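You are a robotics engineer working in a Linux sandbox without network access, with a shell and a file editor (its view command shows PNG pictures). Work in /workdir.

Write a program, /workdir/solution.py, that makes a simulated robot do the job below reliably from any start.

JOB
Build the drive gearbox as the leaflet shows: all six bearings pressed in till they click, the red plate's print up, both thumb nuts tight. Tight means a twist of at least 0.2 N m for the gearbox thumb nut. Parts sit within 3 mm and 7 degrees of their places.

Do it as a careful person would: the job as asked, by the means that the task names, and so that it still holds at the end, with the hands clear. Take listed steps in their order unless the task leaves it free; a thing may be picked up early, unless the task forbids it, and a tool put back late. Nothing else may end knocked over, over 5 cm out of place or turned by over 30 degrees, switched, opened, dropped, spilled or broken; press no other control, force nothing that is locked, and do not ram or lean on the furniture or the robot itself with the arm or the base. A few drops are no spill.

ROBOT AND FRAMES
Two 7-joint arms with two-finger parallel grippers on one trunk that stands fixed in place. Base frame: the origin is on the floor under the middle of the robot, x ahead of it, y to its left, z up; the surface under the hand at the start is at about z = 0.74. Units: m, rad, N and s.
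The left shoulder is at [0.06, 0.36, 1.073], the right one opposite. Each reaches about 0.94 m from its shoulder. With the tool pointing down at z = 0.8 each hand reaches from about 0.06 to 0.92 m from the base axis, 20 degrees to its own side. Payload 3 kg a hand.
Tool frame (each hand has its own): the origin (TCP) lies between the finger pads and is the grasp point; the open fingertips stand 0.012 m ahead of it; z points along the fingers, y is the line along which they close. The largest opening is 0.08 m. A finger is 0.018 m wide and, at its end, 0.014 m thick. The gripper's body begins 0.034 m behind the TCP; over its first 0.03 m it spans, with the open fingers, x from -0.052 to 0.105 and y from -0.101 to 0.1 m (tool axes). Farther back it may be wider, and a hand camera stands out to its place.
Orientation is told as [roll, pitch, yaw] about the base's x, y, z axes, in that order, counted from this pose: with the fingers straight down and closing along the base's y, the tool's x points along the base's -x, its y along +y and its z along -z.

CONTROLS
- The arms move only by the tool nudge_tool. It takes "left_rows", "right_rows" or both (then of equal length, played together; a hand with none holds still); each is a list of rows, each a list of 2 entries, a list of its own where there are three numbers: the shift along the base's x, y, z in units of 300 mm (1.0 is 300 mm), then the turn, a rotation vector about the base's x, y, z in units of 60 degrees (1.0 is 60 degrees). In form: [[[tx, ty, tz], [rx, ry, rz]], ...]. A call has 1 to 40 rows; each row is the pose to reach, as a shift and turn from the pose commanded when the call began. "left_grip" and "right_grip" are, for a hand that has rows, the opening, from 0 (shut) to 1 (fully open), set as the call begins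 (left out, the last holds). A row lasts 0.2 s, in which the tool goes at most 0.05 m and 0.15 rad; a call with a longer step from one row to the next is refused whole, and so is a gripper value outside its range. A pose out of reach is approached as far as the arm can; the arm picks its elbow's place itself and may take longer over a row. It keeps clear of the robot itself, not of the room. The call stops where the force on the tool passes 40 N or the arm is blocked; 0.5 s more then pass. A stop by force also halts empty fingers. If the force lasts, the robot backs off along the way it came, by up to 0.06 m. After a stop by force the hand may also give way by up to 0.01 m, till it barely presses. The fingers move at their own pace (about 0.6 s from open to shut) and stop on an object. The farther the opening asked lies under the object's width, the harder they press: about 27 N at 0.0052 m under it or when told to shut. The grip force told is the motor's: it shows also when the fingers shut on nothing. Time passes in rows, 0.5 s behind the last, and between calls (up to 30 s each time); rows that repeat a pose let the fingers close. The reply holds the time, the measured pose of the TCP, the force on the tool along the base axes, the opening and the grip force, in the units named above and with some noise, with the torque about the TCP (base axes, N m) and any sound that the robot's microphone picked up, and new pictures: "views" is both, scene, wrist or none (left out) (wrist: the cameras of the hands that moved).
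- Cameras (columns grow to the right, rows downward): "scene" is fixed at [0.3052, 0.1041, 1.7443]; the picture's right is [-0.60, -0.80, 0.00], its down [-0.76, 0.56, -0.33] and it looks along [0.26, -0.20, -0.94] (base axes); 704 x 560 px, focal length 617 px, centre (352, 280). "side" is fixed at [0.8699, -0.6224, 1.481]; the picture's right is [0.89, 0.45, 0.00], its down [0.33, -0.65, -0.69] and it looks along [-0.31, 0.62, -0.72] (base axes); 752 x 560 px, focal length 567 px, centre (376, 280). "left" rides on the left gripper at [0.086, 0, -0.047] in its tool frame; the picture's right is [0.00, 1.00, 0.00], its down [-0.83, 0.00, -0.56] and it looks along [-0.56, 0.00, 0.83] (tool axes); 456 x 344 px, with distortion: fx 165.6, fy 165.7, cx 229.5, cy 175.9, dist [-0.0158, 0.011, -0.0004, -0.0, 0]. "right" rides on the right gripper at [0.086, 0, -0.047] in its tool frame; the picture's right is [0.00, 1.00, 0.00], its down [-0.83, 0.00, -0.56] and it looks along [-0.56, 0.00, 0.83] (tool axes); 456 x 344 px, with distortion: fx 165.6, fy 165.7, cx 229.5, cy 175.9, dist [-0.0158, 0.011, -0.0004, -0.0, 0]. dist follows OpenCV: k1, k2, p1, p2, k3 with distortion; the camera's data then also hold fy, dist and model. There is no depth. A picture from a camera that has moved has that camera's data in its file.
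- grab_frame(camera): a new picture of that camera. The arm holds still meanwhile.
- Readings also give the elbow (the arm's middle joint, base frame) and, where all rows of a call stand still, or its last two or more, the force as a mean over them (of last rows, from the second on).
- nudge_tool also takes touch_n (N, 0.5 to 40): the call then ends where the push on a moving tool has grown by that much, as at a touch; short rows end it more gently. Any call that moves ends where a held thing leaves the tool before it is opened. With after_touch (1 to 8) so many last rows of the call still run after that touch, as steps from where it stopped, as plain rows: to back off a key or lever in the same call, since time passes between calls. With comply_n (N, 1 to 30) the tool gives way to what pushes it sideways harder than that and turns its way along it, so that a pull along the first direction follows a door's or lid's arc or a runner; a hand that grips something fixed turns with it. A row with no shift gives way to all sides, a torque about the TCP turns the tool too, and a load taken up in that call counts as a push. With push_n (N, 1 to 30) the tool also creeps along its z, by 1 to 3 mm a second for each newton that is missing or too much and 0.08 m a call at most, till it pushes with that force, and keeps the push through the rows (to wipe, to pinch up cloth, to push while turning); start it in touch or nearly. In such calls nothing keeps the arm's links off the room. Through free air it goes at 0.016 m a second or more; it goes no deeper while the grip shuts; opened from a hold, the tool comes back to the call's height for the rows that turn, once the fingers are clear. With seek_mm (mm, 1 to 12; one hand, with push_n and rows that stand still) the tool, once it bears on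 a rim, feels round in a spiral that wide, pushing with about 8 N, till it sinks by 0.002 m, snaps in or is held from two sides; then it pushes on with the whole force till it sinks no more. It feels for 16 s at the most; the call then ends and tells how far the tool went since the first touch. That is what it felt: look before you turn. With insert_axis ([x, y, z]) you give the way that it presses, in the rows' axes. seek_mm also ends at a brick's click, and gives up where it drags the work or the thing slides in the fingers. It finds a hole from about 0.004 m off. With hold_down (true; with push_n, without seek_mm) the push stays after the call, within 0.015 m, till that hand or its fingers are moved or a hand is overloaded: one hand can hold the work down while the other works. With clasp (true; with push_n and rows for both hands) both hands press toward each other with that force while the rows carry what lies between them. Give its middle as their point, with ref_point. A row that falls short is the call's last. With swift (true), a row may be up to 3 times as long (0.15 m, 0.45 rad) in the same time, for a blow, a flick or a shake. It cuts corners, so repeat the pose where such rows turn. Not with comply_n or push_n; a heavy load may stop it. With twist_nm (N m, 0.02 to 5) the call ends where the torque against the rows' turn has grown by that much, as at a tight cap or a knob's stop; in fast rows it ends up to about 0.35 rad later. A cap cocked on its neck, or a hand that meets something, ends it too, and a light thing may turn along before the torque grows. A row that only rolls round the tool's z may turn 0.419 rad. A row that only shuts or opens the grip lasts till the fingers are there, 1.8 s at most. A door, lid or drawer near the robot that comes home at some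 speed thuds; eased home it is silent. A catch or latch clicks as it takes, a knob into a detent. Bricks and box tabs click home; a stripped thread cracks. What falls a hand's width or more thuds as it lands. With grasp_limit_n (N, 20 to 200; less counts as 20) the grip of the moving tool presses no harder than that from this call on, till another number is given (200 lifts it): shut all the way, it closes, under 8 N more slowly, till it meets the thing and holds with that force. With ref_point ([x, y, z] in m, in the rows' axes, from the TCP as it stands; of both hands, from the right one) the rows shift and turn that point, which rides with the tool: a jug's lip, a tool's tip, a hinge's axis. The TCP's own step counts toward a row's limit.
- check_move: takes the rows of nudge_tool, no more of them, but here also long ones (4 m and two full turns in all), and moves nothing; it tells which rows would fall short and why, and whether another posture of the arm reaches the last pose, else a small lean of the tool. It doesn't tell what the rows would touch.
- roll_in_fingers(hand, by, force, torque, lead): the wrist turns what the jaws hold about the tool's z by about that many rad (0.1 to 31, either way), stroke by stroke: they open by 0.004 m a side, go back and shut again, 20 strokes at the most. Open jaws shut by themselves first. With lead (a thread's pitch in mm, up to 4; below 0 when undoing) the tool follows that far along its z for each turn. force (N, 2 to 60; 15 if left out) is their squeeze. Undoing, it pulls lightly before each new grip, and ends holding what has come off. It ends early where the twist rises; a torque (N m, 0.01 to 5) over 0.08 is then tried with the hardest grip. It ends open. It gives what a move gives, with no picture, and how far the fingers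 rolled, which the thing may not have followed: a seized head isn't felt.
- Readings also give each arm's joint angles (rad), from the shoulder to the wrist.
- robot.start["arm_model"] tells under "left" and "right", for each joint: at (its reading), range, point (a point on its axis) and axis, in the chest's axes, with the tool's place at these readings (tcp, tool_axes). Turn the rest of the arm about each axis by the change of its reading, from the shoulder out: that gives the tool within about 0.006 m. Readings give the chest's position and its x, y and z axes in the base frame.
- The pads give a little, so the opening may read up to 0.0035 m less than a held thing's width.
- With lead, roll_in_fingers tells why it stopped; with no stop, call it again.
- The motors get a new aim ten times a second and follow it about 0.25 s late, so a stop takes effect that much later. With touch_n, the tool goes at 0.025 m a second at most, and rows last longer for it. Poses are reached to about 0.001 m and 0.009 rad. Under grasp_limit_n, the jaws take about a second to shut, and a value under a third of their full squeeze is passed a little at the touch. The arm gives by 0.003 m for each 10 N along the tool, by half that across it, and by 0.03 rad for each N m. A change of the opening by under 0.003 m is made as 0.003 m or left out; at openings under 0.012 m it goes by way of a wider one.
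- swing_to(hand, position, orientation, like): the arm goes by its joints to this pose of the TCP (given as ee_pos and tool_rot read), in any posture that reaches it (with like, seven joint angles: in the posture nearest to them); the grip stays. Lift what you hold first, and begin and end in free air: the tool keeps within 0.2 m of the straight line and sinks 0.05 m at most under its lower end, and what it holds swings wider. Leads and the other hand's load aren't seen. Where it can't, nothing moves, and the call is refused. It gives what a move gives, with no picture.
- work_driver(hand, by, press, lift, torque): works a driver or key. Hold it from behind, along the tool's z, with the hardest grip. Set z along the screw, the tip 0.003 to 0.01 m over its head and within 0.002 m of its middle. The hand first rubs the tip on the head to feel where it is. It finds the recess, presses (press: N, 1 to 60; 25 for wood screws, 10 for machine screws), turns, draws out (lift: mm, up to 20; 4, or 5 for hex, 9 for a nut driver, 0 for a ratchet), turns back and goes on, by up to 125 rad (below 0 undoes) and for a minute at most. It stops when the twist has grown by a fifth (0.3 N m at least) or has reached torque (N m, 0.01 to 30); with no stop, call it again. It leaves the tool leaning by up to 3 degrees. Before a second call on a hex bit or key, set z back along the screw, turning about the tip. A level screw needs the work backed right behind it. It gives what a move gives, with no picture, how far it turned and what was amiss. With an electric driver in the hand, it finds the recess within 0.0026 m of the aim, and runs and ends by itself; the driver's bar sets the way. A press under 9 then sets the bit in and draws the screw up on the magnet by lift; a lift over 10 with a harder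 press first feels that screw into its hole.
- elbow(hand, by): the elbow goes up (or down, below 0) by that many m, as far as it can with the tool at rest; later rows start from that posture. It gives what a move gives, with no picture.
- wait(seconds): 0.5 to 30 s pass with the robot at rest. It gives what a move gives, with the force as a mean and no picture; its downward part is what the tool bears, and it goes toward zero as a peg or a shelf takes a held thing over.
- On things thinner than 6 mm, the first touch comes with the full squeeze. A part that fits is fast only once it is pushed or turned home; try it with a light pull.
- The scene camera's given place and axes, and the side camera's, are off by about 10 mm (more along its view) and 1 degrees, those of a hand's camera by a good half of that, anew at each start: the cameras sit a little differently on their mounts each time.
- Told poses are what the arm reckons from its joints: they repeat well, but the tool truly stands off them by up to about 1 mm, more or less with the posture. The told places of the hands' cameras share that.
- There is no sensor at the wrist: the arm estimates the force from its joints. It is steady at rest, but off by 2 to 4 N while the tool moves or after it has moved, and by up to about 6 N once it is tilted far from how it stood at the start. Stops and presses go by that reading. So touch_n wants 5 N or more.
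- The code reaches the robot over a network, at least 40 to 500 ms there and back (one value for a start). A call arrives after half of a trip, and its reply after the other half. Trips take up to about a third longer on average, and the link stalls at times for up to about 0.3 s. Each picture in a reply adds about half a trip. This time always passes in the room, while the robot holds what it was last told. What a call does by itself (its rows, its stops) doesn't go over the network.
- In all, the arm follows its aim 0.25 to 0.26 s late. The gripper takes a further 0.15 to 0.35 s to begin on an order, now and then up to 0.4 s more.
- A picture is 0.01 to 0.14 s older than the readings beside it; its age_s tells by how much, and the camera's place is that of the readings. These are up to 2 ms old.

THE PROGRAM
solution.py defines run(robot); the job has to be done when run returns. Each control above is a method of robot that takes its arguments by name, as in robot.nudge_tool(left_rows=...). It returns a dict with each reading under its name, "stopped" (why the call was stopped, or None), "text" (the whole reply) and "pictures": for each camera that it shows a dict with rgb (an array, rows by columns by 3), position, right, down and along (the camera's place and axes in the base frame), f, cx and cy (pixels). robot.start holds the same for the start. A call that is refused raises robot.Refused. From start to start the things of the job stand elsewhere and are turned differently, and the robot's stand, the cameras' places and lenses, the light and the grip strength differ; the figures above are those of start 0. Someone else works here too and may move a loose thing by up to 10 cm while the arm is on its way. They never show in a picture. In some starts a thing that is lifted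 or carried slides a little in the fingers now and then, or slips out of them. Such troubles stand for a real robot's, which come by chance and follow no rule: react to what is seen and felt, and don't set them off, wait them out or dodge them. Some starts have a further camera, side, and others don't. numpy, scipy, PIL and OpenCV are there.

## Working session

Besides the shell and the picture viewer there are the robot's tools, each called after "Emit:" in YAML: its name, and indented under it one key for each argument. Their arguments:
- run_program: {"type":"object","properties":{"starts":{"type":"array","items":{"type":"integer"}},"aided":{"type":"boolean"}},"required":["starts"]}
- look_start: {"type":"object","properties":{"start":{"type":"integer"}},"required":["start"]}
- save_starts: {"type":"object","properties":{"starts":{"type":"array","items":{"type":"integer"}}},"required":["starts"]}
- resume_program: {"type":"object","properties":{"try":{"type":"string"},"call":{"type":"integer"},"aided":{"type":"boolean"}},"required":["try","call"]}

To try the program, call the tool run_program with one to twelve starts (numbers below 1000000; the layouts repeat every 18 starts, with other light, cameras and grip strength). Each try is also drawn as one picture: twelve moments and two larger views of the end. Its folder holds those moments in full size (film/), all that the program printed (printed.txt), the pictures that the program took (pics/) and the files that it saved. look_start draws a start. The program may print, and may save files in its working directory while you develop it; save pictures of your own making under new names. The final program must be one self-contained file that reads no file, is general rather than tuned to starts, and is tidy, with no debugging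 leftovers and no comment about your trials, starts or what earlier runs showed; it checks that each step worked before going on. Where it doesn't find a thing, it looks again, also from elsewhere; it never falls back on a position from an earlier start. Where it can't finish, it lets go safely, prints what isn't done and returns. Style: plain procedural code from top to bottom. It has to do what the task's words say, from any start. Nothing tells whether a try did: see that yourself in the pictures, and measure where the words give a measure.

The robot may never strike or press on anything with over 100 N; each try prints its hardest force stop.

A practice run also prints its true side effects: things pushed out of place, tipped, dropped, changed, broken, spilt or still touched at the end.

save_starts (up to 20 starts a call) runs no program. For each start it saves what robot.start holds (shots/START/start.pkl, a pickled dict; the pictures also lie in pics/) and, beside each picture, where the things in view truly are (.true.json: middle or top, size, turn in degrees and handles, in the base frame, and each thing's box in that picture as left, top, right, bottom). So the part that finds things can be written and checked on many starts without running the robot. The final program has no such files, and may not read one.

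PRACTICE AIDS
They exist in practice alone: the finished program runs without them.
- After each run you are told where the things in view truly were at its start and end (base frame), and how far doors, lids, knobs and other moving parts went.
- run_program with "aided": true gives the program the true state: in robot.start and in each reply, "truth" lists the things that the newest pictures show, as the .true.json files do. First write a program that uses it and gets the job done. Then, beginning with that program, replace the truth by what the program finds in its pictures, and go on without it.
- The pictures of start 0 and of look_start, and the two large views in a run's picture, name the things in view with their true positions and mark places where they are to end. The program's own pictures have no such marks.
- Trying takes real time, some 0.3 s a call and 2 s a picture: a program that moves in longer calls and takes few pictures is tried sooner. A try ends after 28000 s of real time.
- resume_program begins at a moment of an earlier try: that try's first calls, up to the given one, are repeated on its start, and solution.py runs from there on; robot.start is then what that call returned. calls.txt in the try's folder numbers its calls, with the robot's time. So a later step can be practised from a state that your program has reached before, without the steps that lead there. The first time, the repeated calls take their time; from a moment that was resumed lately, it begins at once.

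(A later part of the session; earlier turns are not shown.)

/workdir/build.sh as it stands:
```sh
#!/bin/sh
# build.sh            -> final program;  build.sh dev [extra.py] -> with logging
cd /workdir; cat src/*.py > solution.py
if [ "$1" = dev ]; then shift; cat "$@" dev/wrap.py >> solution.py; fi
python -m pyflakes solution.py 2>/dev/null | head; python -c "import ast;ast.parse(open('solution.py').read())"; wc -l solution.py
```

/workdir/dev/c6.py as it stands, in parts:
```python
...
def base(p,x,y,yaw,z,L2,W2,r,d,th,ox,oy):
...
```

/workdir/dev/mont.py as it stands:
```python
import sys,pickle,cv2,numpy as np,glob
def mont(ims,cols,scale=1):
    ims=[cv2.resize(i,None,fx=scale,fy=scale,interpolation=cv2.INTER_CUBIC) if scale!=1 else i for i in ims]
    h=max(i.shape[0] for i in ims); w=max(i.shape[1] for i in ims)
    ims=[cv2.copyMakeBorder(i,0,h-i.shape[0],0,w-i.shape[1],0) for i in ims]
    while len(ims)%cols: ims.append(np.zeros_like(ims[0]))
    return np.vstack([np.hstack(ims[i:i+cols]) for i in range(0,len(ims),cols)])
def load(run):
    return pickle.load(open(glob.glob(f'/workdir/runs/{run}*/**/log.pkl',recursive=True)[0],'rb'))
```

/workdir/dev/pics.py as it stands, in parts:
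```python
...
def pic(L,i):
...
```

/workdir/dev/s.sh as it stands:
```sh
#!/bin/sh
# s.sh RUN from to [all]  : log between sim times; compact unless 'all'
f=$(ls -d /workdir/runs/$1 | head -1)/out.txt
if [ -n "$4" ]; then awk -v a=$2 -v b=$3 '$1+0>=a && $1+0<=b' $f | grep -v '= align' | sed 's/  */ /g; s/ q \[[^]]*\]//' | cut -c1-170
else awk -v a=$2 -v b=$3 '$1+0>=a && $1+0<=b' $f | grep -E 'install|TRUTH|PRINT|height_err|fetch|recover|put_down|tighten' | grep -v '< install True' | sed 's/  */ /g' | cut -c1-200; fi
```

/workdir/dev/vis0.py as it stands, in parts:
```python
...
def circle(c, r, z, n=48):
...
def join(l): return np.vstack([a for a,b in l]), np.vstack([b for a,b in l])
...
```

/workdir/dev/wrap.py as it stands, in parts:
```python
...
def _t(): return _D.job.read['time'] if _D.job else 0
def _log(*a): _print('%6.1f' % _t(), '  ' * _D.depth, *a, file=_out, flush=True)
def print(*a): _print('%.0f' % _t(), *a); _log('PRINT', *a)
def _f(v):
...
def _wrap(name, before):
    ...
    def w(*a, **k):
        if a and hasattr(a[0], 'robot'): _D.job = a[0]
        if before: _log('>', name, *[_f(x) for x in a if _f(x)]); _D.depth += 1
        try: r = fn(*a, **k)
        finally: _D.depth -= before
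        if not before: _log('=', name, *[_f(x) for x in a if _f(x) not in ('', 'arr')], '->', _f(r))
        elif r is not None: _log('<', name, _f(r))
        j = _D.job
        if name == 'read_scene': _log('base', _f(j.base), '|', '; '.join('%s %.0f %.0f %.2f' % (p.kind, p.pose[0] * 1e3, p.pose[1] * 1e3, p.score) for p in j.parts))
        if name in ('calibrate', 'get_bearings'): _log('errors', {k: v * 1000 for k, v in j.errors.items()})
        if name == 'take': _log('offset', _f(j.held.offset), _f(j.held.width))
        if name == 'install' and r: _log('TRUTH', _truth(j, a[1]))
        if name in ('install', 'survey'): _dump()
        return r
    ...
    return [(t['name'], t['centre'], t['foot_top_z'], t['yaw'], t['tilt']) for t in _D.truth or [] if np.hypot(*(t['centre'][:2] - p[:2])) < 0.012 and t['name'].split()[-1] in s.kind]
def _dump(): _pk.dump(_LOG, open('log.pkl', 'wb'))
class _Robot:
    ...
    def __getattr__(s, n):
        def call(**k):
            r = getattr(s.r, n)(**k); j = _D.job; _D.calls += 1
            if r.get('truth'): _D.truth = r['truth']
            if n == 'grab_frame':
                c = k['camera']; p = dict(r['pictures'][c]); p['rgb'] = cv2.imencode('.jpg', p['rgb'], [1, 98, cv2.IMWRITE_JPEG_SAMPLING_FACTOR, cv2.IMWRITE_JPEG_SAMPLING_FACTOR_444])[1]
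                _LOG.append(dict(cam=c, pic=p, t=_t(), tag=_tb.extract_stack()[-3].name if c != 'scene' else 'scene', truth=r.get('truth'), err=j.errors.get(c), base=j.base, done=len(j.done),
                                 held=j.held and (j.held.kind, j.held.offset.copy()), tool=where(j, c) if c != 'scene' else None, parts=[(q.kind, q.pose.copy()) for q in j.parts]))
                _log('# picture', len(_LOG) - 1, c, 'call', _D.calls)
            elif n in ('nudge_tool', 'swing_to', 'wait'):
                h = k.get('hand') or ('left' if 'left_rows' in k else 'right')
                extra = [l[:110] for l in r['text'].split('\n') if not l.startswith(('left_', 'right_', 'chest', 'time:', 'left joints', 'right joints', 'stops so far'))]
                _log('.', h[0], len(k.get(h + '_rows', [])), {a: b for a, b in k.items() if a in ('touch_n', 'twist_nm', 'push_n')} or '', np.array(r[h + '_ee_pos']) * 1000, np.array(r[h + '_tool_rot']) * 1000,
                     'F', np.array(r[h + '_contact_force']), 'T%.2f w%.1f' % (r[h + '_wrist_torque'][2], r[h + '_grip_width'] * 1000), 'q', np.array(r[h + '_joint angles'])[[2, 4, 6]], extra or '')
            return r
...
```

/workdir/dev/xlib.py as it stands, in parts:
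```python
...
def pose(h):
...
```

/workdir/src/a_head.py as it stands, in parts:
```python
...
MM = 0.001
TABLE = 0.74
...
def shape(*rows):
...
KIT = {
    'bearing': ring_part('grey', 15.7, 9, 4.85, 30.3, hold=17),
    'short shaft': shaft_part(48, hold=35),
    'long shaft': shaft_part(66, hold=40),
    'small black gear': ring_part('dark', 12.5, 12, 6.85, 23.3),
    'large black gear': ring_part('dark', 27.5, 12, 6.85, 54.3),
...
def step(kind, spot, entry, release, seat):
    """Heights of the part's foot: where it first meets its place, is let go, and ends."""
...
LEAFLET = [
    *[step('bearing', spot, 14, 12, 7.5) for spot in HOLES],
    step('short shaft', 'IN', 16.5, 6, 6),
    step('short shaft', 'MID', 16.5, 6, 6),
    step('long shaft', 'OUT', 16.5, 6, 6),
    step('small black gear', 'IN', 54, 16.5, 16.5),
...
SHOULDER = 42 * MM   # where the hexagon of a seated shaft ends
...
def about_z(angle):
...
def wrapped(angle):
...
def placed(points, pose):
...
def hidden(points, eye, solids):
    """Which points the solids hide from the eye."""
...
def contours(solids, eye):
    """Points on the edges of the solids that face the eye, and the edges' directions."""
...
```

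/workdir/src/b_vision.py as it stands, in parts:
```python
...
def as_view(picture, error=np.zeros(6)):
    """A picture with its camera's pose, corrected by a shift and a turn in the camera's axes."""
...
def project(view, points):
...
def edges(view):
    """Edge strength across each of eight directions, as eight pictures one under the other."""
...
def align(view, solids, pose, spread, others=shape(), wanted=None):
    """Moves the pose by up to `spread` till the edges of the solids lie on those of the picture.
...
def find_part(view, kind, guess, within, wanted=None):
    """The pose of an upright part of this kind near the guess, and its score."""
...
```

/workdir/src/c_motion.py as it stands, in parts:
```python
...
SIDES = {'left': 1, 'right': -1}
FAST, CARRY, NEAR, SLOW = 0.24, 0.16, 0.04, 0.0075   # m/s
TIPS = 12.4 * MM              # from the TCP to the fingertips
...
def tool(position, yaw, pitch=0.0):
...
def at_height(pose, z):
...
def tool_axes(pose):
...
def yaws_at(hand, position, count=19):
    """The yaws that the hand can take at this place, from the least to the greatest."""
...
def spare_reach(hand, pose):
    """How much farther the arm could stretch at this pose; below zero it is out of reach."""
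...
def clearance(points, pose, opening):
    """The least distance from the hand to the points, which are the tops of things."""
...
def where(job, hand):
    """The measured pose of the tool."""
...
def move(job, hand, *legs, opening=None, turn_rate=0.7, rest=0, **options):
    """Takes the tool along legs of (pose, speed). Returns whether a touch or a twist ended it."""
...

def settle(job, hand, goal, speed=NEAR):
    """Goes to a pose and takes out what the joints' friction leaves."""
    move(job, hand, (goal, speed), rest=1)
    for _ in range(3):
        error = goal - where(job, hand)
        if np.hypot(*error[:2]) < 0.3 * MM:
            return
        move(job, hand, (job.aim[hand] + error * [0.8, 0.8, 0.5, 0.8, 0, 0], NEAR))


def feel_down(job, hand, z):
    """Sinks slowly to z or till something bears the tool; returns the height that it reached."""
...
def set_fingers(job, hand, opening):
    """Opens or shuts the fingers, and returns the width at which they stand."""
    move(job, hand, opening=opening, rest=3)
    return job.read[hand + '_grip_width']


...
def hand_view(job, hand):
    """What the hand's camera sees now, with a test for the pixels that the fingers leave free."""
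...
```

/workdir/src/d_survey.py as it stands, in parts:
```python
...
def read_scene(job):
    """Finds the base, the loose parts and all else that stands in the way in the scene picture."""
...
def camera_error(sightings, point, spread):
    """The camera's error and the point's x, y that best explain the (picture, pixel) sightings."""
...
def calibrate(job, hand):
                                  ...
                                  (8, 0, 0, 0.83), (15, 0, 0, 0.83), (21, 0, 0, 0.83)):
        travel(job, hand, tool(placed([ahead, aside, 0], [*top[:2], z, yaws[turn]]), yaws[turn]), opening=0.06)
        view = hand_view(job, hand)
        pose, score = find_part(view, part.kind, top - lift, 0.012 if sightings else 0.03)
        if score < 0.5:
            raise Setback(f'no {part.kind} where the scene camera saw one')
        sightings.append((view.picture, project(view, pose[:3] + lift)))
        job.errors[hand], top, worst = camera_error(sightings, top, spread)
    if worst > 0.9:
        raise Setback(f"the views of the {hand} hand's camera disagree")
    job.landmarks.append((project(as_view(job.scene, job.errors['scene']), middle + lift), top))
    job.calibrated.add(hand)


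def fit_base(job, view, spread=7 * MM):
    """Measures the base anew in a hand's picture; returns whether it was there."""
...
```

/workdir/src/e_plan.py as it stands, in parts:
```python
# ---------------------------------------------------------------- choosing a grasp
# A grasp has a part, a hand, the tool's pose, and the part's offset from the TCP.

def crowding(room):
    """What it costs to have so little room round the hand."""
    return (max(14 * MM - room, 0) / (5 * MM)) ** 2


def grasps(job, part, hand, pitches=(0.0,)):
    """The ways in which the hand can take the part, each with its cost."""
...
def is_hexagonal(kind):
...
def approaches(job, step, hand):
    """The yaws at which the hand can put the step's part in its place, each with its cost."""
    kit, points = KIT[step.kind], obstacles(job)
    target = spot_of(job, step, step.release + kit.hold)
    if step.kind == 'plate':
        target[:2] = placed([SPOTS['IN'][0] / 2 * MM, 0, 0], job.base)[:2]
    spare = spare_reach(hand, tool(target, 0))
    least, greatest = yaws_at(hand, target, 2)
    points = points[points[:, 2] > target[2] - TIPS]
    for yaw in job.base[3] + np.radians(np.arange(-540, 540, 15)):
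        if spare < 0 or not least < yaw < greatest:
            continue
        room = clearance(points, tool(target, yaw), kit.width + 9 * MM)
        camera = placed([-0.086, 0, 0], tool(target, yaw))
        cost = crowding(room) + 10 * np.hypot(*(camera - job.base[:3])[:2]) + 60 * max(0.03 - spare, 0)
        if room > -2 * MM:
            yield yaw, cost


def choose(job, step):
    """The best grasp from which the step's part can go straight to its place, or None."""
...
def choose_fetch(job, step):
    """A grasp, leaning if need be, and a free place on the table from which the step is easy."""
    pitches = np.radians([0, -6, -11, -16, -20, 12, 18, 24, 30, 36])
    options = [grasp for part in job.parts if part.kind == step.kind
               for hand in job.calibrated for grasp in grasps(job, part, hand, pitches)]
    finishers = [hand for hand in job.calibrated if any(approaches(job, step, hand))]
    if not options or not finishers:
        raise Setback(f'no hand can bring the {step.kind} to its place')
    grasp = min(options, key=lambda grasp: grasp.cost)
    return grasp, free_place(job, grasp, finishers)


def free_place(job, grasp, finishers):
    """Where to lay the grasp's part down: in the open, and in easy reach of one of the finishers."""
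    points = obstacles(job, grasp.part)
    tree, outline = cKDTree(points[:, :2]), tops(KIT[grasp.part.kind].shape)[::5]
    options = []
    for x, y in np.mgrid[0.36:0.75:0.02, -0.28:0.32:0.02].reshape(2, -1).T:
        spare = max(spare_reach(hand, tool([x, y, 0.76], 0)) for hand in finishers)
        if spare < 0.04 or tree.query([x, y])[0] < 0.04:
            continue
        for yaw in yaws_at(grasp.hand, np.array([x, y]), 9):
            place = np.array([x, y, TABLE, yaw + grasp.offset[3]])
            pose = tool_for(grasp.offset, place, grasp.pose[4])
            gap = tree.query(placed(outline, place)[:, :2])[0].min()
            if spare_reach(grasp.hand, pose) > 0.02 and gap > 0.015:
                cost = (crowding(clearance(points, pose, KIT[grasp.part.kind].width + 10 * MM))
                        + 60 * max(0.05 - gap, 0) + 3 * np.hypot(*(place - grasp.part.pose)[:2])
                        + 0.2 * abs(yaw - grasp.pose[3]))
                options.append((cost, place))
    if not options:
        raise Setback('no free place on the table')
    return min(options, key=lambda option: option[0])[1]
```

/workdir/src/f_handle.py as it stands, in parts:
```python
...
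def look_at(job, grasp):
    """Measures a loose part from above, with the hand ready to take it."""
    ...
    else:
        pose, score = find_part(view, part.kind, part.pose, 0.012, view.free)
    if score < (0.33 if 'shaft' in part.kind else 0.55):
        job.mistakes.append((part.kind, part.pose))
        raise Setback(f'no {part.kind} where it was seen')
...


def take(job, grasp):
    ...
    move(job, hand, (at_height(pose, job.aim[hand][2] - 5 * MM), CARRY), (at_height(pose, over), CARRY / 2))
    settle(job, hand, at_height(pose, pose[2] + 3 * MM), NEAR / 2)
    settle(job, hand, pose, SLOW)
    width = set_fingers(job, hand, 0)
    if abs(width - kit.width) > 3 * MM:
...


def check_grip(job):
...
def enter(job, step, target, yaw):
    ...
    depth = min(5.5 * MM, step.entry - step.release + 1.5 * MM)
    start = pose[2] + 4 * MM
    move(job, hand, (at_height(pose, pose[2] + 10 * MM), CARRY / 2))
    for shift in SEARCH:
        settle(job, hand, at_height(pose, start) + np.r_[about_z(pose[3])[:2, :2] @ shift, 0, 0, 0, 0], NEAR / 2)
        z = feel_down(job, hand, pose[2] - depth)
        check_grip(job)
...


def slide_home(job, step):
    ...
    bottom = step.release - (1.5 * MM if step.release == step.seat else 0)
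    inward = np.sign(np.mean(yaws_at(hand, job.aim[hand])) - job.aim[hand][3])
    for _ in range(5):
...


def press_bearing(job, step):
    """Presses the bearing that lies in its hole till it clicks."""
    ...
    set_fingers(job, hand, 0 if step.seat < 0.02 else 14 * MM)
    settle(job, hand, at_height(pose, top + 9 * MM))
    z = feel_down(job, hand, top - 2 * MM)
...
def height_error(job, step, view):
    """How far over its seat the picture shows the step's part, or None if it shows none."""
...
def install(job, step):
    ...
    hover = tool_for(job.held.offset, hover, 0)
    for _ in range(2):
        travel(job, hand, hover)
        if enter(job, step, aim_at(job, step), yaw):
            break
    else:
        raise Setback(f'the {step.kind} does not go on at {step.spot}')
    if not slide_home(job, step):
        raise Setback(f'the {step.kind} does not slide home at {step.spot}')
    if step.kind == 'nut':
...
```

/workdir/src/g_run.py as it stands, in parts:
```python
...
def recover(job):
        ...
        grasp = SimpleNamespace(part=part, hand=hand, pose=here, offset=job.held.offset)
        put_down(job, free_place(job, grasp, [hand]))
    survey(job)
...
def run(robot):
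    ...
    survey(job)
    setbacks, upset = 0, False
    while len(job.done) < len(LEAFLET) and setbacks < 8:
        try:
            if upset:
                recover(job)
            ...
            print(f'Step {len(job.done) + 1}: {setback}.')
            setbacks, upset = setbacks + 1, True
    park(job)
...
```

View /workdir/v/a.png

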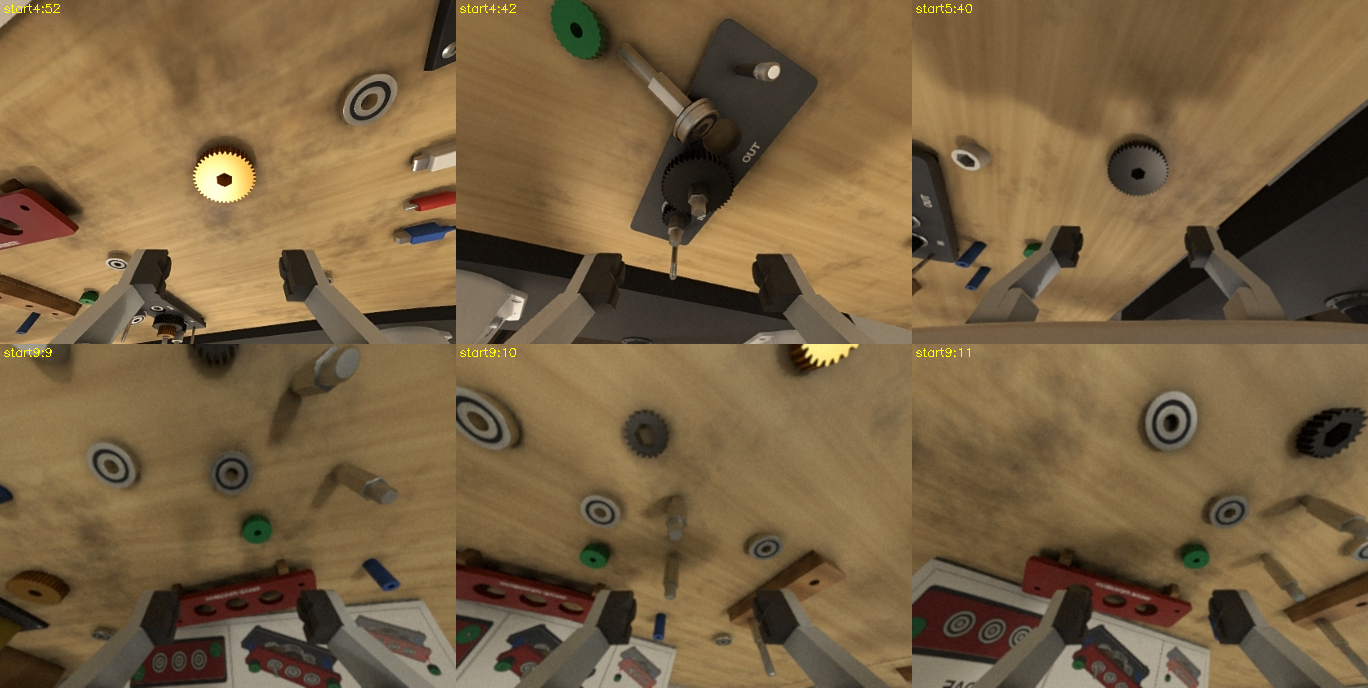

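```bash
cd /workdir && cat dev/t2.py | head -30; grep -rh "as much as" runs/00[4-9]* runs/01[0-3]* --include=*.txt | awk '{print length, $0}' | sort -rn | head -2 | cut -c1-600; cat > dev/t12.py <<'E'
import sys; sys.path.insert(0,'/workdir/dev')
from pics import *
exec(''.join(open(f).read() for f in sorted(glob.glob('/workdir/src/*.py'))))
np.set_printoptions(precision=2,suppress=True,linewidth=200)
for run,first in (('015_start9',8),('015_start9',1),('015_start4',1),('015_start4',8),('015_start5',1),('015_start5',8),('015_start0',1),('015_start0',8)):
    L=pickle.load(open(f'/workdir/runs/{run}/log.pkl','rb'))
    spread = np.array([0.006, 0.006, 0.012, 0.012, 0.012, 0.012]); lift=np.array([0,0,0.009])
    top=np.r_[L[first]['tool'][:2],0.749]; S=[]; err=np.zeros(6); cs=[]
    for i in range(first,first+7):
        v=as_view(pic(L,i),err); pose,score=find_part(v,'bearing',top-lift,0.012 if S else 0.03)
        S.append((v.picture,project(v,pose[:3]+lift))); err,top,worst=camera_error(S,top,spread)
    res=np.array([project(as_view(p,err),top)-px for p,px in S])
    print(run,first,'worst %.2f'%worst,err*1000,top*1000,np.hypot(*res.T))
    for rep in range(2):
        S2=[];cs=[]
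        for p,_ in S:
            v=as_view(p,err); pose,c=align(v,KIT['bearing'].shape,[*(top-lift),0],[2*MM,2*MM,0,0]); S2.append((p,project(v,pose[:3]+lift))); cs.append(c)
        err,top,worst=camera_error(S2,top,spread)
        res=np.array([project(as_view(p,err),top)-px for p,px in S2])
        print('     again  worst %.2f'%worst,err*1000,top*1000,np.hypot(*res.T),np.array(cs))
E
python dev/t12.py
```

```text
import sys,time; sys.path.insert(0,'/workdir/dev')
from mont import *
exec(open('src/a_head.py').read()+open('src/b_vision.py').read())
np.set_printoptions(precision=1,suppress=True,linewidth=160)
cal=pickle.load(open('dev/cal013.pkl','rb'))
N={'short gear shaft':'short shaft','long gear shaft':'long shaft','white spacer':'spacer','blue standoff':'standoff'}
def draw(v,solids,pose,others=shape(),sc=4,half=45,centre=None):
    eye=(v.eye-pose[:3])@about_z(pose[3]); pts,_=contours(solids,eye); pts=pts[~hidden(pts,eye,np.vstack([solids,others]))]
    px=project(v,placed(pts,pose)); c=np.round(px.mean(0) if centre is None else centre).astype(int)
    im=cv2.copyMakeBorder(v.picture['rgb'],300,300,300,300,0)[c[1]+300-half:c[1]+300+half,c[0]+300-half:c[0]+300+half]
    im=cv2.resize(im,None,fx=sc,fy=sc,interpolation=cv2.INTER_CUBIC)[...,::-1].copy()
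    for p in (px-c+half+.5)*sc-.5: cv2.circle(im,(int(round(p[0])),int(round(p[1]))),0,(0,255,255),-1)
    return im
if __name__=='__main__':
  ims=[]
  for s in (9,19,22,30):
    L=load('013_start%d'%s)
    for l in L:
        k=N.get(l['tag'],l['tag'])
        if k not in KIT: continue
        v=as_view(l['pic'],cal[s,l['cam']][:6]); t=time.time()
        foot=0.747 if k=='long shaft' else 0.74
        g=np.r_[l['at'][:2],foot]+[0.004,-0.003,0]
        q,sc=find_part(v,k,g,0.015)
        oth={kk:round(find_part(v,kk,np.r_[g[:2],0.747 if kk=='long shaft' else .74],0.015)[1],2) for kk in KIT if kk not in('base','plate',k)}
        b=max(oth,key=oth.get)
        print(s,l['cam'][0],k.ljust(18),(q[:2]-l['at'][:2])*1000,round(sc,2),'|',b,oth[b])
        if 'shaft' in k or k=='standoff': ims.append(draw(v,KIT[k].shape,q,half=35))
  cv2.imwrite('v/t2.png',mont(ims,5))
015_start9 8 worst 1.00 [-4.96  1.56 13.44 10.28  5.03  5.94] [615.16  10.47 749.  ] [0.2  1.   0.5  0.55 0.55 0.31 0.58]
     again  worst 0.27 [-4.48  0.37 13.16  3.73  0.41  5.79] [615.4   10.23 749.  ] [0.13 0.13 0.13 0.11 0.22 0.27 0.24] [0.1  0.21 0.18 0.16 0.17 0.21 0.19]
     again  worst 0.27 [-4.47  0.42 13.13  4.02  0.47  5.17] [615.4   10.22 749.  ] [0.15 0.13 0.14 0.1  0.23 0.27 0.24] [0.1  0.21 0.17 0.16 0.17 0.21 0.19]
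015_start9 1 worst 0.30 [-0.51  1.58 -8.92 -8.47  5.59  5.94] [560.74 155.26 749.  ] [0.06 0.31 0.15 0.19 0.23 0.02 0.16]
     again  worst 0.14 [-0.65  1.78 -8.68 -7.88  6.18  5.62] [560.7 155.2 749. ] [0.04 0.09 0.05 0.1  0.16 0.04 0.07] [0.11 0.21 0.13 0.13 0.14 0.13 0.12]
     again  worst 0.20 [-0.68  1.67 -8.61 -8.46  6.58  5.76] [560.7 155.2 749. ] [0.05 0.13 0.09 0.14 0.21 0.03 0.04] [0.11 0.21 0.13 0.13 0.14 0.13 0.12]
015_start4 1 worst 0.89 [-2.92 -0.67 18.85 17.2  10.44 -4.96] [384.38 246.25 749.  ] [0.21 0.89 0.44 0.43 0.71 0.23 0.54]
     again  worst 0.25 [-1.54 -1.72 16.92 12.18  0.37 -3.61] [384.56 246.67 749.  ] [0.05 0.04 0.04 0.07 0.03 0.25 0.19] [0.12 0.34 0.23 0.2  0.24 0.22 0.19]
     again  worst 0.23 [-1.41 -1.75 16.84 11.9  -0.44 -3.91] [384.57 246.64 749.  ] [0.01 0.06 0.09 0.08 0.04 0.24 0.14] [0.12 0.34 0.23 0.2  0.24 0.22 0.19]
015_start4 8 worst 0.41 [ -0.02  -2.72  10.58   4.77  18.64 -10.9 ] [ 456.73 -214.47  749.  ] [0.24 0.42 0.05 0.34 0.4  0.17 0.29]
     again  worst 0.12 [ 2.36 -4.03  9.43 -2.48  2.2  -5.38] [ 456.83 -214.68  749.  ] [0.13 0.13 0.08 0.11 0.13 0.04 0.11] [0.12 0.2  0.18 0.17 0.18 0.2  0.24]
     again  worst 0.15 [ 2.27 -3.99  9.48 -2.28  2.79 -5.81] [ 456.82 -214.69  749.  ] [0.15 0.11 0.1  0.1  0.16 0.03 0.11] [0.12 0.2  0.17 0.17 0.18 0.2  0.24]
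015_start5 1 worst 0.24 [-3.05  0.6  -8.47 -5.94  9.   -3.48] [599.38 237.62 749.  ] [0.04 0.13 0.11 0.03 0.04 0.22 0.24]
     again  worst 0.16 [-2.7   0.66 -8.33 -6.27  6.7  -4.43] [599.35 237.48 749.  ] [0.05 0.15 0.12 0.05 0.04 0.16 0.17] [0.13 0.23 0.15 0.15 0.16 0.15 0.11]
     again  worst 0.15 [-2.69  0.75 -8.29 -5.62  6.65 -4.16] [599.34 237.5  749.  ] [0.04 0.14 0.08 0.03 0.09 0.16 0.16] [0.13 0.23 0.15 0.16 0.16 0.15 0.11]
015_start5 8 worst 0.20 [  4.     2.39  -4.98 -11.42   9.19  -3.26] [ 470.18 -106.98  749.  ] [0.04 0.16 0.09 0.03 0.23 0.21 0.18]
     again  worst 0.22 [ 3.8   2.77 -5.07 -9.65 10.45 -3.21] [ 470.12 -106.93  749.  ] [0.03 0.05 0.05 0.02 0.13 0.24 0.19] [0.13 0.19 0.13 0.12 0.13 0.18 0.16]
     again  worst 0.18 [ 3.79  2.85 -5.02 -9.16 10.68 -3.54] [ 470.1  -106.92  749.  ] [0.01 0.06 0.05 0.01 0.15 0.19 0.14] [0.13 0.19 0.13 0.12 0.13 0.18 0.16]
015_start0 1 worst 0.28 [-5.4  -1.23  8.28  4.01 -1.12  6.46] [433.2  -25.11 749.  ] [0.11 0.29 0.22 0.14 0.08 0.21 0.26]
     again  worst 0.22 [-5.32 -1.35  8.2   3.69 -1.39  6.57] [433.3  -25.07 749.  ] [0.01 0.03 0.08 0.06 0.14 0.24 0.16] [0.15 0.31 0.14 0.15 0.18 0.14 0.21]
     again  worst 0.20 [-5.33 -1.37  8.2   3.55 -1.25  7.15] [433.31 -25.05 749.  ] [0.01 0.03 0.08 0.05 0.11 0.23 0.16] [0.15 0.31 0.14 0.15 0.18 0.14 0.21]
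015_start0 8 worst 0.23 [ -4.7    5.54  -5.61 -11.43   0.37   4.17] [ 651.65 -290.05  749.  ] [0.05 0.23 0.07 0.09 0.19 0.13 0.14]
     again  worst 0.12 [ -4.71   5.77  -5.52 -10.62   0.83   4.51] [ 651.56 -289.95  749.  ] [0.03 0.06 0.05 0.06 0.09 0.12 0.05] [0.15 0.21 0.16 0.16 0.15 0.15 0.21]
     again  worst 0.16 [-4.73  5.89 -5.47 -9.95  1.13  4.57] [ 651.62 -289.9   749.  ] [0.04 0.1  0.06 0.07 0.1  0.16 0.08] [0.15 0.21 0.16 0.16 0.15 0.15 0.21]
```

```bash
cd /workdir && grep -rhao "the commanded pose now li[a-zA-Z0-9 ,.;:'-]*" runs dev --include=* 2>/dev/null | sed 's/[0-9]\+/N/g' | sort | uniq -c | sort -rn | head; head -5 runs/015_start4/calls.txt | cut -c1-300; grep -n touch runs/015_start4/calls.txt | head -3 | cut -c1-400
```

```text
     22 the commanded pose now li'
1 1.8 s swing_to
2 4.2 s swing_to
3 4.4 s grab_frame
4 16.5 s nudge_tool
5 16.7 s grab_frame
```

```bash
cd /workdir && cat > dev/replay.py <<'E'
# rebuild a job from a dev log at picture index i (for offline tests)
import sys; sys.path.insert(0,'/workdir/dev')
from pics import *
exec(''.join(open(f).read() for f in sorted(glob.glob('/workdir/src/*.py'))))
np.set_printoptions(precision=1,suppress=True,linewidth=200)
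def getlog(run): return pickle.load(open(f'/workdir/runs/{run}/log.pkl','rb'))
def job_at(L,i):
    l=L[i]; errs={}
    for m in L[:i+1]:
        if m['err'] is not None: errs[m['cam']]=m['err']
    sc=[k for k in range(i+1) if L[k]['cam']=='scene'][-1]
    job=SimpleNamespace(busy=l['cam'] if l['cam']!='scene' else None,held=None,base=l['base'],base_known=True,parts=[],mistakes=[],done=list(LEAFLET[:l['done']]),calibrated={'left','right'},errors=errs,aim={h:np.zeros(6) for h in SIDES},scene=pic(L,sc))
    return job
def view_at(L,i):
    l=L[i]; v=as_view(pic(L,i),l['err'])
    if l['tool'] is not None:
        here=l['tool']; f=project(v,here[:3]+tool_axes(here)@[9*MM,0,TIPS])[1]; v.free=lambda px: px[:,1]<f-4
    return v
def draw(v,solids,pose,others=shape(),sc=4,half=45,centre=None):
    eye=(v.eye-pose[:3])@about_z(pose[3]); pts,_=contours(solids,eye); pts=pts[~hidden(pts,eye,np.vstack([solids,others]))]
    px=project(v,placed(pts,pose)); c=np.round(px.mean(0) if centre is None else centre).astype(int)
    im=cv2.copyMakeBorder(v.picture['rgb'],300,300,300,300,0)[c[1]+300-half:c[1]+300+half,c[0]+300-half:c[0]+300+half]
    im=cv2.resize(im,None,fx=sc,fy=sc,interpolation=cv2.INTER_CUBIC)[...,::-1].copy()
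    for p in (px-c+half+.5)*sc-.5: cv2.circle(im,(int(round(p[0])),int(round(p[1]))),0,(0,255,255),-1)
    return im
E
cat > dev/t13.py <<'E'
exec(open('/workdir/dev/replay.py').read())
L=getlog('015_start0'); job=job_at(L,65)
job.errors['scene']=[l['err'] for l in L if l['cam']=='scene'][-1]
job.scene=pic(L,[k for k in range(len(L)) if L[k]['cam']=='scene'][1])
b=job.base.copy(); read_scene(job); job.base=b
job.parts=[SimpleNamespace(kind=k,pose=p,score=1) for k,p in L[65]['parts']]
st=LEAFLET[14]
for h in SIDES:
    print(h,[(round(float(np.degrees(y-b[3]))),round(c,1)) for y,c in approaches(job,st,h)])
    for g in grasps(job,[p for p in job.parts if p.kind=='plate'][0],h): print(g.pose,g.offset,g.cost)
print(yaws_at('right',b,2),yaws_at('left',b,2),b)
E
python dev/t13.py
```

```text
left [(-390, np.float64(1.0)), (-375, np.float64(1.1)), (-360, np.float64(1.1)), (-345, np.float64(1.1)), (-330, np.float64(1.0)), (-315, np.float64(1.0)), (-300, np.float64(1.0)), (-285, np.float64(0.9)), (-270, np.float64(0.9)), (-255, np.float64(0.8)), (-240, np.float64(0.8)), (-225, np.float64(0.7)), (-210, np.float64(0.7)), (-195, np.float64(0.7)), (-180, np.float64(0.7)), (-165, np.float64(0.7)), (-150, np.float64(0.7)), (-135, np.float64(0.7))]
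[ 0.5  0.   0.8 -1.7  0.   0. ] [ 0.   0.  -0.   1.6] 1.2530698242235618
right [(-240, np.float64(0.8)), (-225, np.float64(0.7)), (-210, np.float64(0.7)), (-195, np.float64(0.7)), (-180, np.float64(0.7)), (-165, np.float64(0.7)), (-150, np.float64(0.7)), (-135, np.float64(0.7)), (-120, np.float64(0.8)), (-105, np.float64(0.8)), (-90, np.float64(0.9)), (-75, np.float64(0.9)), (-60, np.float64(1.0)), (-45, np.float64(1.0)), (-30, np.float64(1.0)), (-15, np.float64(1.1)), (0, np.float64(1.1)), (15, np.float64(1.1)), (30, np.float64(1.0))]
[0.5 0.  0.8 1.5 0.  0. ] [ 0.  -0.  -0.  -1.6] 0.218169073814907
[-1.1  3.7] [-4.   0.8] [ 0.5 -0.1  0.7  3.1]
```

```bash
cd /workdir && grep -h heard runs/015_start0/out.txt | sed 's/  */ /g; s/ q \[[^]]*\]//' | cut -c1-150 | head -20; dev/s.sh 015_start0 403 714 all | grep -E 'offset|slide_home|> install|touch_n|\. . (22|9|4) ' | grep -v '< slide' | cut -c1-110
```

```text
 128.6 . l 5 [ 576.4 -110.4 775.5] [ -5. 0. -82.] F [ 0.8 -0.3 -0.5] T-0.17 w0.0 ['heard: snap']
 229.6 . l 4 {'touch_n': 40} [ 536.9 -107.5 769.5] [ 2. -2. -335.] F [-8.4 9. 25.6] T0.06 w0.0 ['heard: snap']
 283.7 . l 4 {'touch_n': 40} [ 496.1 -104.7 769.3] [ 0. 3. -2960.] F [-6.6 8.7 25.7] T-0.14 w0.0 ['heard: snap']
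 489.9 . r 22 [ 538. -108.7 801. ] [ -2. 0. 1590.] F [-0.4 0.4 8.3] T-0.09 w54.5 ['heard: pop, pop']
 698.4 . r 22 [ 495.3 -105.5 798.2] [ -3. 0. 1644.] F [0.3 1.3 1.1] T0.04 w49.4 ['heard: pop']
 403.0 > install small black gear@IN
 403.0 . l 4 [ 496.7 -103.4 979.6] [ 2. 0. -2953.] F [ 0.4 0. -0.6] T-0.15 w21.9 
 425.8 offset [ 0.3 0. -15.7 16. ] 0.0235
 435.9 . r 7 {'touch_n': 7} [ 578.2 -113. 804.2] [ 0. -2. 443.] F [0.4 1.4 2.3] T0.08 w23.5 
 438.1 > slide_home small black gear@IN
 438.1 . r 23 {'touch_n': 7} [ 578.4 -112.5 798.4] [ 0. -2. 443.] F [-0.7 -0.3 1.5] T0.05 w23.5 ['stopped in r
 440.5 . r 22 [ 577.7 -112.3 795.7] [ 0. 2. 1595.] F [ 0.6 -0.5 0.4] T-0.03 w23.5 
 445.7 . r 9 [ 578.1 -112.7 795.8] [ 0. 2. 452.] F [-0.5 1.7 0.4] T-0.03 w23.5 
 448.3 . r 17 {'touch_n': 7} [ 577.4 -111.7 772.1] [ 2. 0. 447.] F [-0.4 3. 4. ] T0.07 w23.5 
 452.5 . r 4 [ 578. -112.2 772. ] [ 2. 0. 447.] F [ 0.3 -0.2 1.5] T0.01 w32.4 
 457.4 > install large black gear@MID
 473.9 offset [ 0.2 0. -17. -558. ] 0.0545
 485.1 . r 7 {'touch_n': 7} [ 536.3 -108.3 804.9] [ -4. 3. 436.] F [-1.2 -0.6 -1.7] T0.10 w54.5 
 487.4 > slide_home large black gear@MID
 487.4 . r 23 {'touch_n': 7} [ 536.2 -108.3 798.9] [ -4. 3. 436.] F [-0.1 -0.1 -2. ] T0.05 w54.5 ['stopped in 
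 489.9 . r 22 [ 538. -108.7 801. ] [ -2. 0. 1590.] F [-0.4 0.4 8.3] T-0.09 w54.5 ['heard: pop, pop']
 495.1 . r 9 [ 536.1 -108.6 796.4] [ 0. 2. 444.] F [-0.1 -0.2 -1. ] T0.01 w54.5 
 497.7 . r 17 {'touch_n': 7} [ 536.2 -107.9 774.3] [ 0. 4. 442.] F [ 0.6 -0.3 1.7] T0.12 w54.5 ['stopped in ro
 502.2 . r 4 [ 536.2 -107.9 774.3] [ 0. 4. 442.] F [ 0.7 -0.1 2. ] T0.11 w63.7 
 507.4 > install spacer@OUT
 516.8 . r 4 [ 567.7 -325.1 755.8] [ 0. 4. 604.] F [0. 1.4 1.2] T0.18 w29.7 
 521.2 offset [ -0.1 0. -17.1 -604. ] 0.02
 534.0 . r 7 {'touch_n': 7} [ 495.7 -104.8 824. ] [ 2. -2. 2796.] F [-0.9 0.1 2. ] T0.11 w20.0 
 536.2 > slide_home spacer@OUT
 536.2 . r 26 {'touch_n': 7} [ 496.4 -104. 800.2] [ 0. 2. 2796.] F [ 0.5 -0.8 1.4] T0.05 w20.0 ['stopped in ro
 541.1 . r 22 [ 496.2 -104.8 797.7] [ -2. -5. 1649.] F [ 1.1 -1.1 1.3] T0.10 w20.0 
 546.3 . r 9 [ 496. -104.4 798.2] [ -2. -2. 2794.] F [0.2 0.7 0.2] T-0.09 w20.0 
 549.0 . r 8 {'touch_n': 7} [ 496.1 -104.3 786.1] [ -2. 0. 2796.] F [0. 0. 0.9] T0.10 w20.0 
 551.4 . r 4 [ 496.2 -104.3 786.1] [ -2. 0. 2794.] F [0. 0.1 0.9] T0.10 w28.9 
 556.6 > install spacer@IN
 567.2 . r 4 [ 714.5 -357.4 756.7] [ -2. 0. 2674.] F [ 0.3 -0.3 1.8] T0.12 w28.9 
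 573.0 offset [ 0.2 0. -16.1 -2674. ] 0.02
 584.2 . r 7 {'touch_n': 7} [ 578.5 -111.7 804.2] [ -2. -2. 178.] F [-0.5 0. 0.6] T0.17 w20.0 
 586.4 > slide_home spacer@IN
 586.4 . r 15 {'touch_n': 7} [ 578.9 -111.2 800. ] [ -2. -2. 178.] F [-0.6 -0.9 0.6] T0.06 w20.0 ['stopped in 
 588.6 . r 22 [ 577.8 -111.8 797.1] [ 0. 0. 1332.] F [-0.8 -0.4 1.9] T0.03 w20.0 
 594.0 . r 9 [ 578. -112.2 796.9] [ 4. -6. 180.] F [0.3 0.3 0.6] T0.11 w20.0 
 596.6 . r 10 {'touch_n': 7} [ 578.2 -111.3 786.2] [ 2. -6. 182.] F [-0.2 -0.5 3. ] T0.18 w20.0 ['stopped in r
 599.4 . r 4 [ 578.2 -111.3 786.2] [ 2. -5. 173.] F [ 0.4 -0.3 1.7] T0.19 w29.2 
 604.2 > install small bronze gear@MID
 615.3 . r 4 [611.7 60.1 755.7] [ 2. 2. 113.] F [0.4 1.2 0.8] T0.18 w39.2 
 621.7 offset [ 0.3 0. -15.9 -122. ] 0.0289
 632.4 . r 7 {'touch_n': 7} [ 537.6 -109.5 804.3] [ -2. 7. 173.] F [-0.4 -0.1 0.4] T0.25 w28.9 
 634.5 > slide_home small bronze gear@MID
 634.5 . r 15 {'touch_n': 7} [ 537.9 -109.3 799.1] [ -2. 7. 173.] F [0.1 0.3 0.7] T0.25 w28.9 ['stopped in row
 636.8 . r 22 [ 538. -108.8 799.1] [ -6. 5. 1325.] F [0.5 2. 5.4] T0.06 w28.9 
 642.0 . r 9 [ 537.5 -109.6 799. ] [ -2. 2. 176.] F [-2. 0.1 4.7] T0.11 w28.9 
 644.6 . r 10 {'touch_n': 7} [ 537.4 -109.4 799. ] [ 0. 2. 176.] F [-1.1 -0.4 0.8] T0.13 w28.9 ['stopped in ro
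 646.1 . r 22 [ 537.9 -109.2 799.1] [ -4. 2. 1330.] F [0.1 3. 6. ] T0.06 w28.9 
 651.3 . r 9 [ 537.1 -109.1 796.2] [ -5. 2. 180.] F [-0.3 0.8 2.1] T0.26 w28.9 
 653.9 . r 10 {'touch_n': 7} [ 537.2 -108.4 786.2] [ -2. 2. 174.] F [-0.3 4.7 3.3] T0.27 w28.9 ['stopped in ro
 656.8 . r 4 [ 537.4 -110. 786.3] [ -2. 2. 174.] F [0.4 1.6 1.9] T0.16 w37.8 
 661.8 > install large bronze gear@OUT
 679.3 offset [ 0. 0. -16.3 -576. ] 0.0494
 691.3 . r 7 {'touch_n': 7} [ 495.3 -105.9 823. ] [ 4. 3. 2791.] F [-0.4 0.8 1.4] T0.19 w49.4 
 693.5 > slide_home large bronze gear@OUT
 693.5 . r 26 {'touch_n': 7} [ 495.7 -105.7 800.6] [ -2. 7. 2789.] F [ 0.5 1.4 -0.4] T0.07 w49.4 ['stopped in 
 698.4 . r 22 [ 495.3 -105.5 798.2] [ -3. 0. 1644.] F [0.3 1.3 1.1] T0.04 w49.4 ['heard: pop']
 703.6 . r 9 [ 495.6 -105.9 798. ] [ 0. 4. 2789.] F [ 1. 0.3 -0.6] T0.02 w49.4 
 706.2 . r 9 {'touch_n': 7} [ 495.9 -105.7 787.5] [ 0. 4. 2787.] F [1.5 0. 0.5] T0.05 w49.4 ['stopped in row 9
 709.0 . r 4 [ 495.4 -106.3 788. ] [ 0. 3. 2796.] F [ 0.8 -0.8 2. ] T0.01 w58.6 
 714.0 > install standoff@IN stud
```

```bash
cd /workdir && python - <<'E'
def sub(p,a,b):
    s=open(p).read(); assert s.count(a)==1,(p,a,s.count(a)); open(p,'w').write(s.replace(a,b))
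# calibration refinement
sub('src/d_survey.py',"""    if worst > 0.9:
""","""    for _ in range(2):
        views = [as_view(picture, job.errors[hand]) for picture, _ in sightings]
        poses = [align(view, KIT[part.kind].shape, [*top - lift, 0], [2 * MM, 2 * MM, 0, 0])[0] for view in views]
        sightings = [(view.picture, project(view, pose[:3] + lift)) for view, pose in zip(views, poses)]
        job.errors[hand], top, worst = camera_error(sightings, top, spread)
    if worst > 0.9:
        job.mistakes.append((part.kind, part.pose))
""")
# planner
sub('src/e_plan.py',"""    points = points[points[:, 2] > target[2] - TIPS]
    for yaw in job.base[3] + np.radians(np.arange(-540, 540, 15)):
        if spare < 0 or not least < yaw < greatest:
            continue
        room = clearance(points, tool(target, yaw), kit.width + 9 * MM)
""","""    points = points[points[:, 2] > target[2] - TIPS]
    sweep = SWEEP if is_hexagonal(step.kind) else 0
    resting = at_height(target, TABLE + SHOULDER + kit.hold - 3 * MM)
    for yaw in job.base[3] + np.radians(np.arange(-450, 540, 180 if step.kind == 'plate' else 15)):
        if spare < 0 or not least + sweep / 2 < yaw < greatest - sweep / 2:
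            continue
        room = min([clearance(points, tool(target, yaw), kit.width + 9 * MM)]
                   + [clearance(points, tool(resting, yaw + turn), kit.width) for turn in (-sweep, sweep) if sweep])
""")
sub('src/e_plan.py',"""def crowding(room):""","""SWEEP = np.radians(33)   # how far a gear is turned either way to find the hexagon


def crowding(room):""")
sub('src/e_plan.py',"""# A grasp has a part, a hand, the tool's pose, and the part's offset from the TCP.

""","""# A grasp has a part, a hand, the tool's pose, and the part's offset from the TCP.

""")
sub('src/e_plan.py',"""    finishers = [hand for hand in job.calibrated if any(approaches(job, step, hand))]
""","""    finishers = [(hand, yaw) for hand in job.calibrated for yaw, _ in approaches(job, step, hand)]
""")
sub('src/e_plan.py',"""    \"\"\"Where to lay the grasp's part down: in the open, and in easy reach of one of the finishers.\"\"\"""",
"""    \"\"\"Where to lay the grasp's part down: in the open, and easy to take for one of the finishers.

    A finisher is a hand with a yaw at which it can put the part in its place.
    \"\"\"""")
sub('src/e_plan.py',"""        spare = max(spare_reach(hand, tool([x, y, 0.76], 0)) for hand in finishers)
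        if spare < 0.04 or tree.query([x, y])[0] < 0.04:
            continue
        for yaw in yaws_at(grasp.hand, np.array([x, y]), 9):
            place = np.array([x, y, TABLE, yaw + grasp.offset[3]])
""","""        near = [hand for hand in SIDES if spare_reach(hand, tool([x, y, 0.76], 0)) > 0.04]
        leads = [yaw - job.base[3] - yaws_at(hand, np.array([x, y]), 2).mean() for hand, yaw in finishers if hand in near]
        if not leads or tree.query([x, y])[0] < 0.04:
            continue
        for yaw in yaws_at(grasp.hand, np.array([x, y]), 9):
            place = np.array([x, y, TABLE, yaw + grasp.offset[3]])
            if grasp.part.kind == 'plate' and min(abs(wrapped(place[3] + lead)) for lead in leads) > 2:
                continue
""")
sub('src/g_run.py',"free_place(job, grasp, [hand])","free_place(job, grasp, [(hand, yaw) for yaw in yaws_at(hand, job.base, 3)])")
# handling
sub('src/f_handle.py',"""    settle(job, hand, at_height(pose, pose[2] + 3 * MM), NEAR / 2)
    settle(job, hand, pose, SLOW)
""","""    settle(job, hand, at_height(pose, pose[2] + 3 * MM), MM, NEAR / 2)
    move(job, hand, (at_height(job.aim[hand], job.aim[hand][2] + pose[2] - where(job, hand)[2]), SLOW))
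""")
sub('src/f_handle.py',"""0, 0, 0, 0], NEAR / 2)
        z = feel""","""0, 0, 0, 0], within, NEAR / 2)
        z = feel""")
sub('src/f_handle.py',"""    start = pose[2] + 4 * MM
""","""    start, within = pose[2] + 4 * MM, (0.35 if 'stud' in step.spot or step.kind == 'plate' else 0.6) * MM
""")
sub('src/f_handle.py',"settle(job, hand, at_height(pose, top + 9 * MM))","settle(job, hand, at_height(pose, top + 6 * MM), MM)")
sub('src/c_motion.py',"def settle(job, hand, goal, speed=NEAR):","def settle(job, hand, goal, within, speed=NEAR):")
sub('src/c_motion.py',"< 0.3 * MM:","< within:")
sub('src/c_motion.py',"error * [0.8, 0.8, 0.5, 0.8, 0, 0]","error * [0.6, 0.6, 0.5, 0.6, 0, 0]")
sub('src/c_motion.py',"move(job, hand, opening=opening, rest=3)","move(job, hand, opening=opening, rest=2)")
s=open('src/f_handle.py').read()
a=s.index("    inward = np.sign"); b=s.index("def press_bearing")
s=s[:a]+"""    yaw = job.aim[hand][3]
    for attempt in range(20):
        foot = feel_down(job, hand, lift + bottom) - lift
        check_grip(job)
        on_shoulder = is_hexagonal(step.kind) and foot > SHOULDER - 4 * MM
        if foot < step.release + 2.5 * MM or (attempt > 2 and not on_shoulder):
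            break
        pose = tool([*job.aim[hand][:2], lift + foot - 2.5 * MM], yaw)
        if attempt < 3:
            turn = np.array([0, 0, 0, SWEEP if on_shoulder else 0.05, 0, 0])
            move(job, hand, *[(pose + way * turn, SLOW) for way in (0, 1, -1)], turn_rate=0.4)
            move(job, hand, (pose, SLOW))
        else:
            # The shaft turns along, so the gear is lifted off it for each small turn.
            pose = at_height(job.aim[hand], lift + foot + 2 * MM)
            move(job, hand, (pose, NEAR / 2), (tool(pose, yaw + SWEEP * (attempt - 11) / 8), NEAR))
    return foot < min(step.entry, SHOULDER if is_hexagonal(step.kind) else 1) - 4 * MM


"""+s[b:]
open('src/f_handle.py','w').write(s)
sub('src/f_handle.py',"""    if score < (0.33 if 'shaft' in part.kind else 0.55):
""","""    if score < (0.33 if 'shaft' in part.kind else 0.55) and 'gear' in part.kind:
        # A glint spoils a gear's colour, but not its edges.
        pose, contrast = align(view, kit.shape, part.pose, [6 * MM, 6 * MM, 0, 0], wanted=view.free)
        score = 8 * contrast
    if score < (0.33 if 'shaft' in part.kind else 0.55):
""")
sub('src/g_run.py',"""    setbacks, upset = 0, False
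    while len(job.done) < len(LEAFLET) and setbacks < 8:
        try:
""","""    tries, upset = [0] * len(LEAFLET), False
    while len(job.done) < len(LEAFLET) and tries[len(job.done)] < 14:
        tries[len(job.done)] += 1
        try:
""")
sub('src/g_run.py',"setbacks, upset = setbacks + 1, True","upset = True")
# dev wrapper: whole stop text once, sim time cap
sub('dev/wrap.py',"extra = [l[:110] for l","extra = [(l[:300] if _new(l) else l[:18]) for l")
sub('dev/wrap.py',"def _dump():","""_seen = set()
def _new(l):
    key = ''.join(c for c in l if not c.isdigit()); new = key not in _seen or l.startswith('heard'); _seen.add(key); return new
_CAP = globals().get('_CAP', 1700)
def _dump():""")
sub('dev/wrap.py',"            r = getattr(s.r, n)(**k); j","            if _t() > _CAP: raise RuntimeError('time cap')\n            r = getattr(s.r, n)(**k); j")
sub('dev/wrap.py',"if name in ('install', 'survey'): _dump()","if name == 'survey': _dump()")
E
cat > dev/x1.py <<'E'

LEAFLET[:] = [LEAFLET[i] for i in (12, 13, 14, 16, 18, 19)]
_CAP = 800
def tighten(job, step):
    hand = job.busy
    least, greatest = yaws_at(hand, job.aim[hand], 2)
    xy = job.aim[hand][:2].copy(); z = where(job, hand)[2]; width = KIT['nut'].width
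    job.held = None
    PUSH = 5 * MM
    def at(z, yaw): return tool([*xy, z], yaw)
    total = 0
    for stroke in range(18):
        yaw = job.aim[hand][3]
        move(job, hand, (at(z - PUSH, yaw), 0.015))
        stop = move(job, hand, (at(z - PUSH, least), NEAR), turn_rate=2.0, twist_nm=0.25)
        total += yaw - where(job, hand)[3]; _log('TOTAL', total / 2 / np.pi, stop)
        if stop:
            for k in range(8):
                move(job, hand, (job.aim[hand] - [0, 0, 0, 0.06, 0, 0], NEAR), turn_rate=0.2, rest=2)
                if abs(job.read[hand + '_wrist_torque'][2]) > 0.9: break
        here = where(job, hand)
        move(job, hand, (at(here[2], job.aim[hand][3]), 0.02))
        move(job, hand, opening=width + 8 * MM)
        z = 0.8078
        move(job, hand, (at(z, job.aim[hand][3]), NEAR), (at(z, greatest), NEAR), turn_rate=2.0)
        if stop or stroke % 3 == 0:
            view = hand_view(job, hand); fit_base(job, view); _log('BASE', _f(job.base), [(t['centre'], t['yaw']) for t in _D.truth if 'base' in t['name']])
        if stop and total > 25: break
        move(job, hand, opening=0)
    move(job, hand, (at(0.86, job.aim[hand][3]), NEAR))
    view = hand_view(job, hand); fit_base(job, view); height_error(job, step, view)
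    return True
E
./build.sh dev dev/x1.py; sed -i 's/^L=getlog.*/L=getlog("015_start0"); job=job_at(L,65)/' dev/t13.py; cat >> dev/t13.py <<'E'
g,p=choose_fetch(job,st); print(g.hand,g.pose,p)
g.part.pose=p; print(choose(job,st))
for run,i,k in (('015_start4',52,'large bronze gear'),('015_start5',40,'large black gear'),('015_start4',40,'large black gear')):
    L=getlog(run); v=view_at(L,i); q=[p for kk,p in L[i]['parts'] if kk==k][0]
    for d in (0,0.02,0.06):
        r=align(v,KIT[k].shape,q+[d,0,0,0],[6*MM,6*MM,0,0],wanted=v.free); print(r[0]*1000,r[1])
E
python dev/t13.py | tail -11
```

```text
1297 solution.py
right [0.5 0.  0.8 1.5 0.  0. ] [ 0.5  0.1  0.7 -1.2]
(namespace(part=namespace(kind='plate', pose=array([ 0.5,  0.1,  0.7, -1.2]), score=1), hand='right', pose=array([0.5, 0.1, 0.8, 3.5, 0. , 0. ]), offset=array([-0. ,  0. , -0. , -4.7]), cost=np.float64(0.5290486225480862)), np.float64(1.4884766145958))
[ 700.2 -162.2  740.     0. ] 0.36904504895210266
[ 712.6 -160.5  740.     0. ] 0.045513004064559937
[ 753.7 -155.8  740.     0. ] 0.010800175368785858
[384.3 -96.7 740.    0. ] 0.3279285430908203
[ 406.8 -104.6  740.     0. ] 0.016490653157234192
[439.4 -89.2 740.    0. ] 0.03026643395423889
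[ 574.8 -136.4  740.     0. ] 0.28826138377189636
[ 586.4 -134.9  740.     0. ] 0.0331093966960907
[ 629.3 -132.2  740.     0. ] 0.0167883038520813
```

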